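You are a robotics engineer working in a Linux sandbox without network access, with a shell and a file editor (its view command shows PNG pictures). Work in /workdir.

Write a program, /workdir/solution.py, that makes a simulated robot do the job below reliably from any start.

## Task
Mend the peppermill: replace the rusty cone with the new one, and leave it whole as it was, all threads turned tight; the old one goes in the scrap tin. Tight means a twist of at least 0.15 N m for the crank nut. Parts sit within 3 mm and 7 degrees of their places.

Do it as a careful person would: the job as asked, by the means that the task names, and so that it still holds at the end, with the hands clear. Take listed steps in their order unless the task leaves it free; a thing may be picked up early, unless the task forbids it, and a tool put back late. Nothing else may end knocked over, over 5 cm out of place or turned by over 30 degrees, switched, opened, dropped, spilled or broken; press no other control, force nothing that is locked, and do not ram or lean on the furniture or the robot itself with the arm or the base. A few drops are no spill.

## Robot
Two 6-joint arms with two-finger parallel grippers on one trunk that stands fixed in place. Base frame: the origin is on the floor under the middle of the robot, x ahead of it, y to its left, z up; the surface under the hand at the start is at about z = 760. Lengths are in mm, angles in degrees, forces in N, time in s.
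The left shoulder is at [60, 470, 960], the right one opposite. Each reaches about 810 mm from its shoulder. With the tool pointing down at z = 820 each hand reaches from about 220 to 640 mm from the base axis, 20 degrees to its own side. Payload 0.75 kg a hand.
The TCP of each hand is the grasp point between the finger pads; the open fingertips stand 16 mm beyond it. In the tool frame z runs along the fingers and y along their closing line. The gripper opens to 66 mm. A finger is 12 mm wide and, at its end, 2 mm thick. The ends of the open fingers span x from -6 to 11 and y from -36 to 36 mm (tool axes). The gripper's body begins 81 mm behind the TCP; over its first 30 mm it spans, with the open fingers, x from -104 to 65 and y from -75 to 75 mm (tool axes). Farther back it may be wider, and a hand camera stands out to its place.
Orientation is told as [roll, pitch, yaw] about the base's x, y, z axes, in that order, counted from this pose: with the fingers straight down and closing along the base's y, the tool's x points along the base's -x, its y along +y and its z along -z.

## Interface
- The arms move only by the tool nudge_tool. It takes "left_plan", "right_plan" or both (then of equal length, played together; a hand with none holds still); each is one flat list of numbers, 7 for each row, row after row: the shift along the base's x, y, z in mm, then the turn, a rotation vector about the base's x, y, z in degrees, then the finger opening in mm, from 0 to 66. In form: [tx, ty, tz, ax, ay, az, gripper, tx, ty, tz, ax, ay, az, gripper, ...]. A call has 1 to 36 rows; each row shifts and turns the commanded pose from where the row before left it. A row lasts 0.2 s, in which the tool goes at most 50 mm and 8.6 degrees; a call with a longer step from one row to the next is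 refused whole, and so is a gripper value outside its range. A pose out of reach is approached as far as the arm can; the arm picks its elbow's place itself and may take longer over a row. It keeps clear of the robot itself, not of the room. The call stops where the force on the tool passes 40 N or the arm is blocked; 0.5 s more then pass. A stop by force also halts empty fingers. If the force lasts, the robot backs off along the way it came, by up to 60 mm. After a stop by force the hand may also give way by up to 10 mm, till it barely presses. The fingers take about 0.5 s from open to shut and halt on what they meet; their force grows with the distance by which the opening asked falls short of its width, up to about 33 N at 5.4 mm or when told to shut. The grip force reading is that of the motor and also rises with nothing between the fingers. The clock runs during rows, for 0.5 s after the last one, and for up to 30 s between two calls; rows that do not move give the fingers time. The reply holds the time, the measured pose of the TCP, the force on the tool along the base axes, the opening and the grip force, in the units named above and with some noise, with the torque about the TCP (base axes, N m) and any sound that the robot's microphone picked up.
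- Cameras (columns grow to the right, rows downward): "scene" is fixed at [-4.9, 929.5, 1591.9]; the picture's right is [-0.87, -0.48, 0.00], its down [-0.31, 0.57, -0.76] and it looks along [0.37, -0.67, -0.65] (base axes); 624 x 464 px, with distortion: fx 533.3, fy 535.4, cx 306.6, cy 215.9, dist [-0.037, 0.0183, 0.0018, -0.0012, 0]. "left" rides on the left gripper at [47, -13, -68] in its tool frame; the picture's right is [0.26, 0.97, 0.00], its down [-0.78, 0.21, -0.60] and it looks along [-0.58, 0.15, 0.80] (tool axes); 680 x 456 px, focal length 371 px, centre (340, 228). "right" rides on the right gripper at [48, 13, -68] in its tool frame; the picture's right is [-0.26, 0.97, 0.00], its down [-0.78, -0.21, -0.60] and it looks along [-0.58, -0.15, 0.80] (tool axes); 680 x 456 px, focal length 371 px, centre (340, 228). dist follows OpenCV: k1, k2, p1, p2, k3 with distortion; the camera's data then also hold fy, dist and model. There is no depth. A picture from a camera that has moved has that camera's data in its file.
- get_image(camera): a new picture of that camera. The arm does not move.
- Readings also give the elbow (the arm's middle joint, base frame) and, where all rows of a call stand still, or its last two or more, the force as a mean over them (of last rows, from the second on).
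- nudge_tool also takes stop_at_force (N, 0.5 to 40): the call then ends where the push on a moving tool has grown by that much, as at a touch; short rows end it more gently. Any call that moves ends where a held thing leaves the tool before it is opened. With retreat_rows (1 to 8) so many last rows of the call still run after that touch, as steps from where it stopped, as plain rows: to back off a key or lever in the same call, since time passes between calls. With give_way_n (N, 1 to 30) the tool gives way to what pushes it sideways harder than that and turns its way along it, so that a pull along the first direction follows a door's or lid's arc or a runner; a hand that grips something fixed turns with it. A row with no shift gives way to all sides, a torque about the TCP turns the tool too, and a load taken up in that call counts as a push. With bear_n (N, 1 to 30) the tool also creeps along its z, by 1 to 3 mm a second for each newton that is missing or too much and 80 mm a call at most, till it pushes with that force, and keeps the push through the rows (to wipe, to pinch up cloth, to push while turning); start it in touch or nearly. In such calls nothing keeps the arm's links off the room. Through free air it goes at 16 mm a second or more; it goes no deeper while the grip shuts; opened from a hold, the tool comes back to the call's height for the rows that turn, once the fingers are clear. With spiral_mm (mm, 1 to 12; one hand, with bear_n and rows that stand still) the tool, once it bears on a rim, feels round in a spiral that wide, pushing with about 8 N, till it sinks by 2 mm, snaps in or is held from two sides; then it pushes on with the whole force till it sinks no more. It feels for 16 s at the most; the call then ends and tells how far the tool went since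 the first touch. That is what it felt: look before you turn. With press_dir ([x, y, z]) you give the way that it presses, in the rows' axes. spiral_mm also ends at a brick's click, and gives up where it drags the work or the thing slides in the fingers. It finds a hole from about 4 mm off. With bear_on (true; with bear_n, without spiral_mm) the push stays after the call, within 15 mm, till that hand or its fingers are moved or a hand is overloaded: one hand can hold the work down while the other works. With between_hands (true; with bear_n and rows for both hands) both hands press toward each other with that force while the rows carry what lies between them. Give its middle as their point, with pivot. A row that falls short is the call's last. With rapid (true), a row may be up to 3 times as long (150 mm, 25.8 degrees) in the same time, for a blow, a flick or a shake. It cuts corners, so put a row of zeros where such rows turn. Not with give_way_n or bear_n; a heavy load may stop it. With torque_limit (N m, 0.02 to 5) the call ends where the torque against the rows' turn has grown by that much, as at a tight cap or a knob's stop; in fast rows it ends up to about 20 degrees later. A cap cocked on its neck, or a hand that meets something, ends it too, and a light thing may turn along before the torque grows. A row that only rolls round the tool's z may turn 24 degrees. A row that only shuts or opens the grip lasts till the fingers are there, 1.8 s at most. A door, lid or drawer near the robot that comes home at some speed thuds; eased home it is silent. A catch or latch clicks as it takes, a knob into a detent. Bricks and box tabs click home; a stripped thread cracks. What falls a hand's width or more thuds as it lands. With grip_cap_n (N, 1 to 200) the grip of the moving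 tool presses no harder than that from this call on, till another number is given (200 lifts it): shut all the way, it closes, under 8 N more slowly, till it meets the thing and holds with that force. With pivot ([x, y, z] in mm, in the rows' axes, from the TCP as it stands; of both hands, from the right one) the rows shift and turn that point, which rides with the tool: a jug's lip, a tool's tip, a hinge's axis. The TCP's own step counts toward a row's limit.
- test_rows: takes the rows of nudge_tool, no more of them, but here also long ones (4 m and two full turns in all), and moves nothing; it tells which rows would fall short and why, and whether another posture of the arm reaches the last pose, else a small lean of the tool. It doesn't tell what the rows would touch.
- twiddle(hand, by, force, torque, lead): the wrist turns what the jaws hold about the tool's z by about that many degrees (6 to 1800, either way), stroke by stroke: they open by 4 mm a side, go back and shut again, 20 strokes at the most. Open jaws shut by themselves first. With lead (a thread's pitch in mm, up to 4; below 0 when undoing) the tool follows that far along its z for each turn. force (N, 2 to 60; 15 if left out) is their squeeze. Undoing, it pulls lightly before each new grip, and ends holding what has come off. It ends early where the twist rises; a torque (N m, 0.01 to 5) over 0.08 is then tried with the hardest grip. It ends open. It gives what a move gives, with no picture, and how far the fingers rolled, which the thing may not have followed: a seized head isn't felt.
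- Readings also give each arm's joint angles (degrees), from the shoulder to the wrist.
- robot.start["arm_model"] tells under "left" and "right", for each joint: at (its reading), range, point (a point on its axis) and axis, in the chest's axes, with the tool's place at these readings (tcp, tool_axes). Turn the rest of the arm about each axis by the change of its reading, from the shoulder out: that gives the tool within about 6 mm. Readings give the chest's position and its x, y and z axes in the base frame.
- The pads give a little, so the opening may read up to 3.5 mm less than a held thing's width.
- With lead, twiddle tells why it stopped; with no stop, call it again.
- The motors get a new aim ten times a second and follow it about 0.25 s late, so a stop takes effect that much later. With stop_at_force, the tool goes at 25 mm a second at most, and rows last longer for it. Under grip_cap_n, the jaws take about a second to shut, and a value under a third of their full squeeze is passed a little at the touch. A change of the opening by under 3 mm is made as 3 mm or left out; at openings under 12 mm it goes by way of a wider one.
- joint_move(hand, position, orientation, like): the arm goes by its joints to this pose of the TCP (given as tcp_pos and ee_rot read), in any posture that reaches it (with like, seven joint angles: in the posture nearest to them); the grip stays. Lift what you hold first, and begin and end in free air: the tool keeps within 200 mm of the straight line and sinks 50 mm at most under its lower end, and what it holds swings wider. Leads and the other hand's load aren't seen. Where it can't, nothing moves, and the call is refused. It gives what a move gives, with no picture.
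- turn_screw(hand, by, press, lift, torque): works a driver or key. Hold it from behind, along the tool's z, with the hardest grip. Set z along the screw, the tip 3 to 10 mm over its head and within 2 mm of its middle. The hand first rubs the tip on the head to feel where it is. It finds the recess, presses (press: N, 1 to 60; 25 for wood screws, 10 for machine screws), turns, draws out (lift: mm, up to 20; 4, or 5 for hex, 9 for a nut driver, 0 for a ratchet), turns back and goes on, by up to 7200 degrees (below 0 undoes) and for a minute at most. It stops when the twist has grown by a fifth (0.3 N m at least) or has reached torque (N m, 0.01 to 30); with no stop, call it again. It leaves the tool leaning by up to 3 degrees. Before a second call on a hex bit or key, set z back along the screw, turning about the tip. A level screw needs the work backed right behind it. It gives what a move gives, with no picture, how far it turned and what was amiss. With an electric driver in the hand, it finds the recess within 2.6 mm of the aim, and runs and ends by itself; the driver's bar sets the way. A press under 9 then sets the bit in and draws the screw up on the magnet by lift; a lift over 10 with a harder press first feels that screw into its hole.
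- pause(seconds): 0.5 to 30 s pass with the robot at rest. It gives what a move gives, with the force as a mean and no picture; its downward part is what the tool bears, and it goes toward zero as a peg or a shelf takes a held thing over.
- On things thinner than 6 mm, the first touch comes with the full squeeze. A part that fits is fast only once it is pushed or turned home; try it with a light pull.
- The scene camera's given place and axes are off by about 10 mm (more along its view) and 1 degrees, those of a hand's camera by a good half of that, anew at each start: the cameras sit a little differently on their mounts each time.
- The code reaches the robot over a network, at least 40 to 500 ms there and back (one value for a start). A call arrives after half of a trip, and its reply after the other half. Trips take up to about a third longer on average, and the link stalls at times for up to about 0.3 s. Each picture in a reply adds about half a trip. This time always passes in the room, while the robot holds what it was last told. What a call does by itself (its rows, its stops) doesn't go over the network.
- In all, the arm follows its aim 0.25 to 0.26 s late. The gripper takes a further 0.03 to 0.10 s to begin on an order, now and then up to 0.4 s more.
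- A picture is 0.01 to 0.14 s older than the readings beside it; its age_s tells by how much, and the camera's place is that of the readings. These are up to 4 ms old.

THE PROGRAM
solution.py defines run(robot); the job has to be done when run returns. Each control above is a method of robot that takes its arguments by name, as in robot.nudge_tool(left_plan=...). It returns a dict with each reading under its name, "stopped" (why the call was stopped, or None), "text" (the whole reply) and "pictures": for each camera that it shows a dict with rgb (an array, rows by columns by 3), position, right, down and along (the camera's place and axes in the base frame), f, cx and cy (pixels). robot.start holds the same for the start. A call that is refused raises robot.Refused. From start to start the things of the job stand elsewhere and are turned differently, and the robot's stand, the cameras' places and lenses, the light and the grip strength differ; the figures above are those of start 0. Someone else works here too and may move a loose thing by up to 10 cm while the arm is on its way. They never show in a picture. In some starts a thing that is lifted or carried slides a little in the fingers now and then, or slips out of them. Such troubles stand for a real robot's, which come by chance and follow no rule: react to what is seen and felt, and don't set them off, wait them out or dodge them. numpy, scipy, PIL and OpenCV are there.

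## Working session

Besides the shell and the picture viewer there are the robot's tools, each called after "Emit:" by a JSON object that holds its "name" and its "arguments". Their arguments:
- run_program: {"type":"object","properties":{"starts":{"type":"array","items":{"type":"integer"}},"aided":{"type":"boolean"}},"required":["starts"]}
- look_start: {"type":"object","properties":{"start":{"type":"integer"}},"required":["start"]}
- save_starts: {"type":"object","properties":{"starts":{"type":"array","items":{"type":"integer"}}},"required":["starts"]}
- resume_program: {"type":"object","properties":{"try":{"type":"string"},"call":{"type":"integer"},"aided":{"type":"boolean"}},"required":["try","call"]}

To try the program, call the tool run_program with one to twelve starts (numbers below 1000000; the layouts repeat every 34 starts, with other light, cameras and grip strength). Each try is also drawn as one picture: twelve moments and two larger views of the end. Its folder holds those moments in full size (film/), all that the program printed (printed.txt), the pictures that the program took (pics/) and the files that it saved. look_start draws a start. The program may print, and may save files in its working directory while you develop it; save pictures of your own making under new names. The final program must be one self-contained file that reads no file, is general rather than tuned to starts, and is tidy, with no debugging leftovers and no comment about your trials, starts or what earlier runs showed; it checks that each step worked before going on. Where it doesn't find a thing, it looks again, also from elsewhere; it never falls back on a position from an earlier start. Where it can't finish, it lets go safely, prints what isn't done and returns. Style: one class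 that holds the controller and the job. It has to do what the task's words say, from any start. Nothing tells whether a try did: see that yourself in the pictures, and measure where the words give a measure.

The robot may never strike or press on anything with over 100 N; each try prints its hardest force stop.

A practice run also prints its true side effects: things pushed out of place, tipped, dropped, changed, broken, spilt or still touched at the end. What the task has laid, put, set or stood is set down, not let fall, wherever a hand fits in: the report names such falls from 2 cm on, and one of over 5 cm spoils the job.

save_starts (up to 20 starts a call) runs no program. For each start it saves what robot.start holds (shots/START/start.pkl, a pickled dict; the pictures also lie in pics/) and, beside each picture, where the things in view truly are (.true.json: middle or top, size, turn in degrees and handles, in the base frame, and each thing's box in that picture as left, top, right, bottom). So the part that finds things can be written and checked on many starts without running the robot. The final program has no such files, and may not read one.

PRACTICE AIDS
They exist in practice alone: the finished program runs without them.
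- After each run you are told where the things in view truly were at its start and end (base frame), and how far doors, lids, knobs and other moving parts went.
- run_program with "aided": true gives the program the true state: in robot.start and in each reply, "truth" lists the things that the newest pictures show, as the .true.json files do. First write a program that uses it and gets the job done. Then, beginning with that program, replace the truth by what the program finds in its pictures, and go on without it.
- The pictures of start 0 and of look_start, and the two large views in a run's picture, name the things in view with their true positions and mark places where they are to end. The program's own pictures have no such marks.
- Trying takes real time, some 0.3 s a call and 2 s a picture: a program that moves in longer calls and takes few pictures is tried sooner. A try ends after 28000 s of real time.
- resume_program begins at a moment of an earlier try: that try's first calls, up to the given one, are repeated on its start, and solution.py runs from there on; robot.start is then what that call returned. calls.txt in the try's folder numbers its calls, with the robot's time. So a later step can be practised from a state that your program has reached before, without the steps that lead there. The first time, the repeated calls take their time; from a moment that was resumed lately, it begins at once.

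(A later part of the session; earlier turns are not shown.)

```bash
cd /workdir; cat build.sh; wc src/*; cat src/a_geometry.py
```

```text
#!/bin/bash
# build.sh [exp-file] [state.pkl]: dev build;  build.sh final: final build
cd /workdir
cat src/[a-e]_*.py > core.py
if [ "$1" = final ]; then cp core.py solution.py; else
  cat core.py src/dev.py src/${1:-exp}.py > solution.py
  if [ -n "$2" ]; then echo "STATE = '$(base64 -w0 $2)'" >> solution.py; fi
fi
python3 -m py_compile solution.py
  106   361  2987 src/a_geometry.py
  241  1528 11913 src/b_shapes.py
  101   788  5408 src/c_models.py
  394  2338 21042 src/d_job.py
   43   326  2762 src/dev.py
   12   125   893 src/exp.py
  897  5466 45005 total
"""Mends the peppermill: takes it apart, swaps the rusty cone for the new one, and rebuilds it."""

from types import SimpleNamespace

import cv2
import numpy as np
from numpy.linalg import inv, norm
from scipy import ndimage
from scipy.optimize import least_squares
from scipy.spatial import ConvexHull
from scipy.spatial.transform import Rotation


# Poses are 4 x 4 matrices; lengths are in mm and angles in degrees.

DOWN = np.diag([-1.0, 1.0, -1.0])
JOINTS = [0, 1, 3, 4, 5, 6]


def turn(vector):
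    return cv2.Rodrigues(np.radians(np.asarray(vector, float)))[0]


def angles(rotation):
    return Rotation.from_matrix(rotation).as_rotvec(degrees=True)


def pose(position=(0, 0, 0), rotation=np.eye(3)):
    matrix = np.eye(4)
    matrix[:3, :3], matrix[:3, 3] = rotation, position
    return matrix


def upright(position, yaw=0.0):
    return pose(position, turn([0, 0, yaw]))


def pointing(position, yaw, lean=0.0):
    """The pose of a hand that faces along yaw, its fingers leaning forward from straight down."""
    return pose(position, turn([0, 0, yaw]) @ turn([0, -lean, 0]) @ DOWN)


def raised(place, height):
    return pose((0, 0, height)) @ place


def shifted(place, step):
    return place @ pose(step[:3], turn(step[3:]))


def carry(matrix, points):
    return np.asarray(points, float) @ matrix[:3, :3].T + matrix[:3, 3]


def difference(to, start):
    """The shift and the turn, in the outer frame's axes, that lead from one pose to another."""
    return np.append(to[:3, 3] - start[:3, 3], angles(to[:3, :3] @ start[:3, :3].T))


def advanced(place, step):
    return pose(place[:3, 3] + step[:3], turn(step[3:]) @ place[:3, :3])


def bearing(vector):
    return np.degrees(np.arctan2(vector[1], vector[0]))


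def heading(yaw):
    return turn([0, 0, yaw])[:, 0]


def wrapped(angle, period=360):
    return (angle + period / 2) % period - period / 2


def slant(place):
    return np.degrees(np.arccos(np.clip(place[2, 2], -1, 1)))


def rigid(axes):
    return Rotation.from_matrix(np.transpose(axes)).as_matrix()


def kinematics(arm, joints):
    """The tool's pose at these joint angles, and its Jacobian."""
    frame, axes, points = np.eye(4), [], []
    for axis, point, change in zip(arm.axes, arm.points, joints - arm.rest):
        axes.append(frame[:3, :3] @ axis)
        points.append(carry(frame, point))
        rotation = turn(axis * change)
        frame = frame @ pose(point - rotation @ point, rotation)
    tool = frame @ arm.tool
    return tool, np.vstack([np.radians(np.cross(axes, tool[:3, 3] - np.array(points))).T, np.transpose(axes)])


def solve_joints(arm, target, joints):
    for _ in range(30):
        tool, jacobian = kinematics(arm, joints)
        error = difference(target, tool)
        if np.abs(error).max() < 0.005:
            break
        step = np.linalg.solve(jacobian.T @ jacobian + 1e-4 * np.eye(6), jacobian.T @ error)
        joints = joints + step * min(1, 15 / np.abs(step).max())
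    return joints
```

```bash
cd /workdir; cat src/b_shapes.py
```

```text
# A thing is modelled as a list of convex solids, whose outline is fitted to the edges in a picture.

def solid(points):
    hull = ConvexHull(points)
    first, second = np.repeat(np.arange(len(hull.simplices)), 3), hull.neighbors.ravel()
    ends = hull.simplices[:, [[1, 2], [0, 2], [0, 1]]].reshape(-1, 2)
    bend = np.sum(hull.equations[first, :3] * hull.equations[second, :3], axis=1)
    keep = (first < second) & (bend < 0.9999)
    return SimpleNamespace(planes=np.unique(hull.equations.round(5), axis=0), ends=hull.points[ends[keep]],
                           sides=hull.equations[np.stack([first, second], 1)[keep]], sharp=bend[keep] < 0.8)


def lathe(profile, x=0.0, y=0.0, facets=40):
    arc = np.linspace(0, 2 * np.pi, facets, endpoint=False)
    return solid([(x + r * np.cos(a), y + r * np.sin(a), z) for r, z in profile for a in arc])


def block(xs, ys, zs):
    return solid([(x, y, z) for x in xs for y in ys for z in zs])


def wires(segments):
    """Bare edges that are seen from every side and hide nothing."""
    sides = np.tile([[0, 0, 0, 1.0], [0, 0, 0, -1.0]], (len(segments), 1, 1))
    return SimpleNamespace(planes=sides[0, :1], ends=np.array(segments, float), sides=sides,
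                           sharp=np.zeros(len(segments), bool))


def ring(radius, z, x=0.0, y=0.0, sides=32):
    arc = np.linspace(0, 2 * np.pi, sides + 1) + np.pi / 4
    points = np.stack([x + radius * np.cos(arc), y + radius * np.sin(arc), z + 0 * arc], 1)
    return wires(np.stack([points[:-1], points[1:]], 1))


def placed(solids, place):
    back = inv(place)
    return [SimpleNamespace(planes=body.planes @ back, ends=carry(place, body.ends), sides=body.sides @ back,
                            sharp=body.sharp) for body in solids]


def distances(points, solids):
    """No more than each point's distance from the nearest solid; below zero inside one."""
    return np.min([(points @ body.planes[:, :3].T + body.planes[:, 3]).max(1)
                   for body in solids if len(body.planes) > 1], axis=0)


def hidden(points, eye, solids):
    covered = np.zeros(len(points), bool)
    for body in solids:
        normals, offsets = body.planes[:, :3], body.planes[:, 3] + 0.4
        here, there = points @ normals.T + offsets, eye @ normals.T + offsets
        crossing = here / (here - there + 1e-12)
        enter = np.where(here > 0, np.where(there > 0, 2, crossing), 0).max(1)
        leave = np.where((here <= 0) & (there > 0), crossing, 1).min(1)
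        covered |= enter < leave
    return covered


def outline(solids, eye, spacing):
    """Evenly spaced points, with their tangents, on the silhouettes and creases that the eye sees."""
    points, tangents = [], []
    for body in solids:
        facing = body.sides @ np.append(eye, 1) > 0
        shown = (facing[:, 0] != facing[:, 1]) | (facing.all(1) & body.sharp)
        starts, stops = body.ends[shown].transpose(1, 0, 2)
        length = norm(stops - starts, axis=1)
        count = np.diff(np.round(np.append(0, np.cumsum(length)) / spacing)).astype(int)
        edge = np.repeat(np.arange(len(starts)), count)
        share = (np.arange(len(edge)) - np.repeat(np.cumsum(count) - count, count) + 0.5) / count[edge]
        points.append(starts[edge] + (stops - starts)[edge] * share[:, None])
        tangents.append(((stops - starts) / length[:, None])[edge])
    points, tangents = np.vstack(points), np.vstack(tangents)
    seen = ~hidden(points, eye, solids)
    return points[seen], tangents[seen]


def prepare(picture, camera):
    """A view: the picture's colours and their slopes, the camera's pose, and which pixels are of use."""
    rgb = np.asarray(picture["rgb"], np.float32) / 255
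    lab = cv2.cvtColor(rgb ** 0.8, cv2.COLOR_RGB2Lab)
    smooth = cv2.GaussianBlur(lab * np.float32([1, 1.4, 1.4]), (0, 0), 0.9)
    return SimpleNamespace(picture=picture, lab=lab, camera=camera, focal=picture["f"],
                           slopes=[cv2.Sobel(smooth, -1, dx, 1 - dx, scale=1 / 8) for dx in (1, 0)],
                           centre=np.array([picture["cx"], picture["cy"]]) - 0.5,
                           free=np.ones(lab.shape[:2], np.uint8))


def project(view, points, place=np.eye(4)):
    points = carry(inv(view.camera) @ place, points)
    return view.focal * points[..., :2] / np.maximum(points[..., 2:], 1) + view.centre


def ray(view, pixel):
    direction = view.camera[:3, :3] @ np.append((pixel - view.centre) / view.focal, 1)
    return direction / norm(direction)


def on_level(view, pixel, height):
    direction = ray(view, pixel)
    return view.camera[:3, 3] + direction * (height - view.camera[2, 3]) / min(direction[2], -0.05)


def sample(image, pixels):
    pixels = pixels.astype(np.float32)
    return cv2.remap(image, pixels[..., 0], pixels[..., 1], cv2.INTER_LINEAR)


def silhouette(view, solids, place, margin=0):
    mask = np.zeros(view.free.shape, np.uint8)
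    for body in solids:
        pixels = project(view, body.ends.reshape(-1, 3), place).clip(-5000, 5000)
        cv2.fillConvexPoly(mask, cv2.convexHull(pixels.round().astype(np.int32)), 1)
    return cv2.dilate(mask, np.ones((2 * margin + 1,) * 2)) > 0


def contour(view, solids, place, pitch=3):
    """The outline's points, their pixels, its normals there, and which of the pixels are of use."""
    eye = carry(inv(place), view.camera[:3, 3])
    points, tangents = outline(solids, eye, pitch * norm(eye) / view.focal)
    pixels = project(view, points, place)
    ahead = project(view, points + 0.1 * tangents, place) - pixels
    normals = ahead[:, ::-1] * [1, -1] / (norm(ahead, axis=1, keepdims=True) + 1e-9)
    usable = ((pixels > 3) & (pixels < np.array(view.free.shape[::-1]) - 4)).all(1)
    usable[usable] = view.free[tuple(pixels[usable].round().astype(int).T[::-1])] > 0
    return points, pixels, normals, usable


def edge_peaks(view, pixels, normals, reach):
    """Where edges cross each normal of the outline, and how strong they are."""
    steps = np.arange(-reach - 1, reach + 2.0)
    line = pixels[:, None] + steps[:, None] * normals[:, None]
    gx, gy = (sample(slope, line) for slope in view.slopes)
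    nx, ny = normals[:, None, :1], normals[:, None, 1:]
    across, along = norm(gx * nx + gy * ny, axis=-1), norm(gx * ny - gy * nx, axis=-1)
    left, middle, right = across[:, :-2], across[:, 1:-1], across[:, 2:]
    peak = (middle > left) & (middle >= right) & (sample(view.free, line)[:, 1:-1] > 0)
    offset = steps[1:-1] + peak * 0.5 * (left - right) / np.minimum(left + right - 2 * middle, -1e-6)
    strength = np.maximum(middle - 1.5 * along[:, 1:-1] - 0.3, 0) * peak
    return offset, strength / (strength + 1.5)


def edge_maps(view, border):
    """For each of twelve directions, the strength of the edges that face that way."""
    gx, gy = view.slopes
    xx, xy, yy = (gx * gx).sum(2), (gx * gy).sum(2), (gy * gy).sum(2)
    steepness = [np.sqrt(np.abs(c * c * xx + 2 * c * s * xy + s * s * yy))
                 for c, s, _ in np.float32([heading(angle) for angle in range(0, 180, 15)])]
    strengths = [np.maximum(steepness[k] - 1.5 * steepness[k - 6] - 0.3, 0) for k in range(12)]
    return [np.pad(cv2.blur(strength / (strength + 1.5), (3, 3)) * view.free, border) for strength in strengths]


def slide(view, solids, guesses, reach):
    """Slides the outline of each guess over the picture; gives score, guess and slid pose, the best first."""
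    border, side = 2 * reach, 2 * reach + 1
    maps, free = edge_maps(view, border), np.pad(view.free, border).astype(np.float32)
    eye, found = view.camera[:3, 3], []
    for guess in guesses:
        _, pixels, normals, _ = contour(view, solids, guess, 4)
        corners = pixels.round().astype(int) + reach
        inside = ((corners >= 0) & (corners <= np.array(free.shape[::-1]) - side)).all(1)
        if inside.sum() < 10:
            continue
        total, count = np.zeros((2, side, side), np.float32)
        for (x, y), k in zip(corners[inside], np.round(bearing(normals[inside].T) / 15).astype(int) % 12):
            total += maps[k][y:y + side, x:x + side]
            count += free[y:y + side, x:x + side]
        scores = total / np.maximum(count, 0.7 * len(pixels))
        shift = np.array(np.unravel_index(scores.argmax(), scores.shape)[::-1]) - reach
        middle = pixels[inside].mean(0)
        swing = turn(np.degrees(np.cross(ray(view, middle), ray(view, middle + shift))))
        found.append((scores.max(), guess, pose(eye + swing @ (guess[:3, 3] - eye), guess[:3, :3])))
    return sorted(found, key=lambda entry: -entry[0])


def refine(views, solids, guess, spread, reaches=(10, 5, 3), start=None):
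    """Fits the outline to the edges nearby; spread is how far the guess may be off along and about its axes.

    Gives the mean strength of the edges under the outline, and the pose."""
    place = guess if start is None else start
    stiffness = np.diag(1 / np.square(spread))

    def travel(to):
        return np.concatenate([np.sum((project(view, points, to) - pixels) * normals, 1)
                               for view, points, pixels, normals in traces])

    for reach in reaches:
        contours = [(view, *contour(view, solids, place)) for view in views]
        traces = [(view, points[usable], pixels[usable], normals[usable])
                  for view, points, pixels, normals, usable in contours if usable.sum() > 10]
        if not traces:
            return 0.0, guess
        offset, strength = np.concatenate([edge_peaks(view, *trace, reach) for view, _, *trace in traces], 1)
        slope = np.stack([travel(shifted(place, 0.01 * axis)) for axis in np.eye(6)], 1) / 0.01
        for width in np.geomspace(reach / 2, max(reach / 5, 0.7), 6):
            moved = travel(place)
            pull = strength * np.exp(-0.5 * ((offset - moved[:, None]) / width) ** 2)
            total = pull.sum(1)
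            error = (pull * offset).sum(1) / (total + 1e-9) - moved
            weight = total / (total + 0.3) * np.minimum(total, 1) ** 0.5 / (6 * width ** 2)
            away = difference(inv(guess) @ place, np.eye(4))
            place = shifted(place, np.linalg.solve(slope.T * weight @ slope + stiffness,
                                                   slope.T * weight @ error - stiffness @ away))
    return total.sum() / max(len(total), 0.4 * sum(len(entry[1]) for entry in contours)), place


def locate(view, solids, guesses, reach, spread, keep=4):
    """The best fits, with their scores, within reach pixels of the guesses."""
    fits = [refine([view], solids, guess, spread, start=start)
            for _, guess, start in slide(view, solids, guesses, reach)[:keep]]
    return sorted(fits, key=lambda fit: -fit[0]) or [(0.0, guesses[0])]


def tint(view):
    """Each pixel's hue and its strength of colour."""
    a, b = cv2.GaussianBlur(view.lab, (0, 0), 1.5).transpose(2, 0, 1)[1:]
    return bearing((a, b)), np.hypot(a, b)


def bare_table(view):
    """The pixels that show the smooth green of the table."""
    hue, chroma = tint(view)
    green = (norm(np.dstack(view.slopes), axis=2) < 2.5) & (np.abs(wrapped(hue - 165)) < 50) & (chroma > 3)
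    if not green.any():
        return green
    own = np.abs(wrapped(hue - 180 - np.median(wrapped(hue[green] - 180)))) < 22
    return green & own & (chroma > 0.4 * np.median(chroma[green]))


def warm(view, chroma):
    """The pixels that are red, orange or brown, and at least this strong in colour."""
    hue, strength = tint(view)
    return (hue > 10) & (hue < 100) & (strength > chroma)


def covering(view, mask, points, size):
    """The share of a patch of this size round each point that the mask covers in the picture."""
    width = max(int(size * view.focal / np.median(norm(points - view.camera[:3, 3], axis=-1))), 1)
    share = cv2.blur((mask & (view.free > 0)).astype(np.float32), (width, width))
    return sample(share, project(view, points)[None])[0]
```

```bash
cd /workdir; cat src/c_models.py; cat src/dev.py
```

```text
# The hand. Finger corners are in the tool's axes, y counted outward from the finger's inner face.

OPEN = 66.0
PINCH = 10.0
MOUNT = {"left": pose((47.5, -12.5, -67.9), rigid([[0.256, 0.9667, 0], [-0.7757, 0.2053, -0.5967],
                                                    [-0.5769, 0.1527, 0.8025]])),
         "right": pose((47.5, 12.5, -67.9), rigid([[-0.256, 0.9667, 0], [-0.7757, -0.2053, -0.5967],
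                                                   [-0.5769, -0.1527, 0.8025]]))}
FINGER_EDGES = np.array([[[8.55, 0.1, 16], [-1.95, 0, 16]], [[9.3, 2.2, 11.7], [13.8, 14.4, -12.8]],
                         [[-3, 0.3, 13], [-14.95, 3.6, -20]]])
FINGER_HULL = np.array([[8.55, 0, 16], [-1.95, 0, 16], [19, 29, -42], [-28, 7, -56], [17, 3.6, -42],
                        [-26, 50, -50], [23, 40, -30]])
FINGER_SKIN = np.array([(3 + side * (6 + 0.25 * back), share * (2 + 0.45 * back), 16 - back)
                        for back in range(0, 96, 8) for side in (-1, 0, 1) for share in (0, 1)])
BODY_SKIN = np.array([(x, y, z) for x in np.linspace(-104, 65, 9) for y in np.linspace(-75, 75, 8) for z in (-81, -111)]
                     + [(x, y, -55) for x in (35, 65) for y in (-30, 0, 30)]
                     + [(*55 * heading(yaw)[:2], z) for yaw in range(0, 360, 30) for z in (-140, -175, -210)])

# The arm: the distance from wrist to TCP, the longest useful stretch from shoulder to wrist, each joint's
# friction play, and the smallest step that it follows.

WRIST = 200.0
STRETCH = 590.0
PLAY = np.array([0.25, 0.65, 0.4, 0.08, 0.12, 0.2])
LEAST_STEP = np.array([0.12, 0.2, 0.3, 0.02, 0.02, 0.1])


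def both_fingers(points, gap):
    return [points * [1, side, 1] + [0, side * gap / 2, 0] for side in (-1, 1)]


def hand_skin(gap):
    """Points on the hand, and the room that each of them needs."""
    points = np.vstack([*both_fingers(FINGER_SKIN, gap), BODY_SKIN])
    return points, np.minimum(0.15 * (16 - points[:, 2]), 10)


# The mill stands on its origin with x along the crank; each part has its origin under its own middle.

BASE = [block((-56.8, 56.8), (-56.8, 56.8), (0, 7.5)), block((-49.8, 49.8), (-49.8, 49.8), (6.5, 71.5)),
        block((-54.4, 54.4), (-54.4, 54.4), (70, 76.8)), lathe([(21.5, 78), (21.5, 81.8), (19.5, 84)]),
        lathe([(5, 84), (5, 161)], facets=24), block((-3.5, 3.5), (-3.5, 3.5), (161, 169)),
        lathe([(2.9, 170), (2.9, 181.3), (1.8, 183)], facets=24)]
BASE += [ring(3, 78.5, x, y) for x in (-43, 43) for y in (-43, 43)]
PIN_TOP = 183
BOARD = [block((-50, 50), (-50, 50), (0, 10)), lathe([(4.5, 10), (4.5, 22)], facets=16)]
TIN = [solid([(x + 10 * np.cos(a), y + 10 * np.sin(a), z) for x in (-45, 45) for y in (-35, 35)
              for a in np.arange(16) * np.pi / 8 for z in (0, 25)])]
ENVELOPE = [block((-57, 57), (-69, 57), (0, 79)), lathe([(31, 0), (31, 150), (18, 186)], facets=12)]
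KNOB_ENVELOPE = [block((-15, 82), (-20, 20), (145, 197))]

CONE = [lathe([(16.5, 0), (16.2, 11), (9.6, 24.4)]), lathe([(9.1, 24.4), (9.1, 38)]), ring(5.4, 38)]
HOPPER = [lathe([(26.5, 0), (26.5, 39)]), lathe([(26.5, 37.3), (30.05, 41), (30.05, 60)]), ring(26.95, 60)]
LID = [lathe([(31, 5.7), (31, 8.5), (10, 15.7)]), lathe([(10, 15.7), (10, 28)]), ring(5.5, 28),
       lathe([(26.5, 0), (26.5, 6)])]
CRANK = [block((-9.95, 9.95), (-9.95, 9.95), (0, 10)), block((9.9, 74.5), (-5.9, 5.9), (0.5, 4.6)),
         lathe([(6.4, 5.3), (10.75, 11.2), (10.75, 30.3), (6.1, 34.8)], 66), ring(5.5, 10, sides=4)]
NUT = [lathe([(11.75, 0), (11.75, 14.2), (7.8, 18.6), (2, 20.2)])]


def part(shape, seat, width, hold, steps, tilts):
    """seat is its height on the mill; it is held at the height hold, where it is width wide; on its way down
    the shaft it passes the steps; tilts are those at which it can rest on the table."""
    return SimpleNamespace(shape=shape, seat=seat, width=width, hold=hold, steps=steps, tilts=tilts,
                           corners=np.unique(np.vstack([body.ends[:, 0] for body in shape]), axis=0))


PARTS = {"nut": part(NUT, 170, 24, 10.5, (183,), (0, 90)),
         "crank": part(CRANK, 160, 20, 8.5, (183, 170), (0, 88, -88)),
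         "lid": part(LID, 132, 20, 23.5, (183, 170, 161, 138), (0, 137, 180)),
         "hopper": part(HOPPER, 78, 60, 48, (122, 84), (0, 87, 180)),
         "old cone": part(CONE, 84, 18, 31.5, (), (0, 105)),
         "new cone": part(CONE, 84, 18, 31.5, (183, 170, 161), (0, 27, 105))}
THREAD = 6.0
PITCH = 1.0

# The table is charted in square cells.

CELL = 4
CELLS = np.stack(np.meshgrid(np.arange(100, 820, CELL), np.arange(-460, 820, CELL), indexing="ij"), -1)


def charted(chart, points):
    cells = np.clip(np.round((points[..., :2] - CELLS[0, 0]) / CELL).astype(int), 0, np.array(chart.shape) - 1)
    return chart[cells[..., 0], cells[..., 1]]


def resting(name, point, yaw, tilt, level):
    """The pose of a part, turned by yaw and tilted about its own x, whose middle is over this point."""
    rotation = turn([0, 0, yaw]) @ turn([tilt, 0, 0])
    corners = PARTS[name].corners @ rotation.T
    middle = (corners.min(0) + corners.max(0)) / 2
    return pose((*(point[:2] - middle[:2]), level - corners[:, 2].min()), rotation)


def grasping(name, yaw, lean):
    """The hand's pose, in the part's frame, as it holds the part."""
    height = PARTS[name].hold + 4 * min(abs(np.sin(np.radians(lean))), 0.5)
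    return pointing((0, 0, height), yaw, lean) @ pose((0, 0, -PINCH))




import pickle, time, base64
np.set_printoptions(suppress=True, precision=1, linewidth=200)
STATE = None
LOG = open('log.txt', 'w', buffering=1)
def log(*a): print(*a, file=LOG)
class Spy:
    def __init__(s, r): s.r = r; s.start = r.start; s.Refused = r.Refused; s.T = {}; s.n = 0; s.tr(r.start); s.calls = []
    def tr(s, r):
        for t in r.get('truth', []): s.T[t['name']] = t
    def __getattr__(s, k):
        def f(**a):
            r = getattr(s.r, k)(**a); s.n += 1; s.tr(r)
            s.calls.append((s.n, k, a, {x: y for x, y in r.items() if x != 'pictures'}))
            x = [t for t in r['text'].split('\n') if not t.startswith(('left_', 'right_', 'chest', 't:', 'left joints', 'right joints', 'taken'))]
            if x or r['stopped']: log('  #%d' % s.n, k, x)
            return r
        return f
class Dev(Mender):
    def look(s, hand, *a, **k):
        v = super().look(hand, *a, **k); v.name = 'v%03d' % s.robot.n; s.lastname = v.name
        cv2.imwrite(v.name + '.png', np.asarray(v.picture['rgb'])[:, :, ::-1])
        pickle.dump(dict(camera=v.camera, tool=s.tool(hand), joints=v.joints, gap=s.reply[hand + '_finger_gap'], mill=s.mill, table=s.table, truth=dict(s.robot.T), hand=hand, fitted=list(s.fitted), mount=s.arms[hand].mount, grip=s.arms[hand].grip, held=s.arms[hand].held, places=dict(getattr(s, 'places', {}))), open(v.name + '.pkl', 'wb'))
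        return v
    def scene(s):
        cv2.imwrite('s%03d.png' % (s.robot.n + 1), np.asarray(s.robot.get_image(camera='scene')['pictures']['scene']['rgb'])[:, :, ::-1])
    def st(s, tag, hand='left', target=None):
        t = s.tool(hand); A = s.arms[hand]
        log('#%d' % s.robot.n, tag, 't', s.reply['t'], 'p', t[:3, 3] - (0 if s.mill is None else s.mill[:3, 3]), *(() if target is None else ('err', difference(t, target))), 'lag', solve_joints(A, A.command, A.joints) - A.joints, 'F', s.reply[hand + '_ft_force'], 'Mz', s.reply[hand + '_moment'][2], 'gap', s.reply[hand + '_finger_gap'])
    def truth(s, *names):
        log('     truth', *['%s %s y%d t%d;' % (n, np.array(t['centre']).astype(int), t['yaw'], t['tilt']) for n in names for t in [s.robot.T.get(n)] if t])
    def save(s, tag=''):
        d = {k: v for k, v in s.__dict__.items() if k != 'robot'}
        d['reply'] = {k: v for k, v in d['reply'].items() if k != 'pictures'}
        pickle.dump((d, s.robot.n, s.robot.T), open('state_%d.pkl' % s.robot.n, 'wb')); log('== saved', s.robot.n, tag)
def run(robot):
    spy = Spy(robot)
    if STATE:
        m = Dev.__new__(Dev); d, spy.n, T = pickle.loads(base64.b64decode(STATE)); m.__dict__.update(d); m.robot = spy; spy.T = {**T, **spy.T}
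    else: m = Dev(spy)
    try: exp(m, 'left')
    finally: pickle.dump(m.robot.calls, open('calls.pkl', 'wb'))
```

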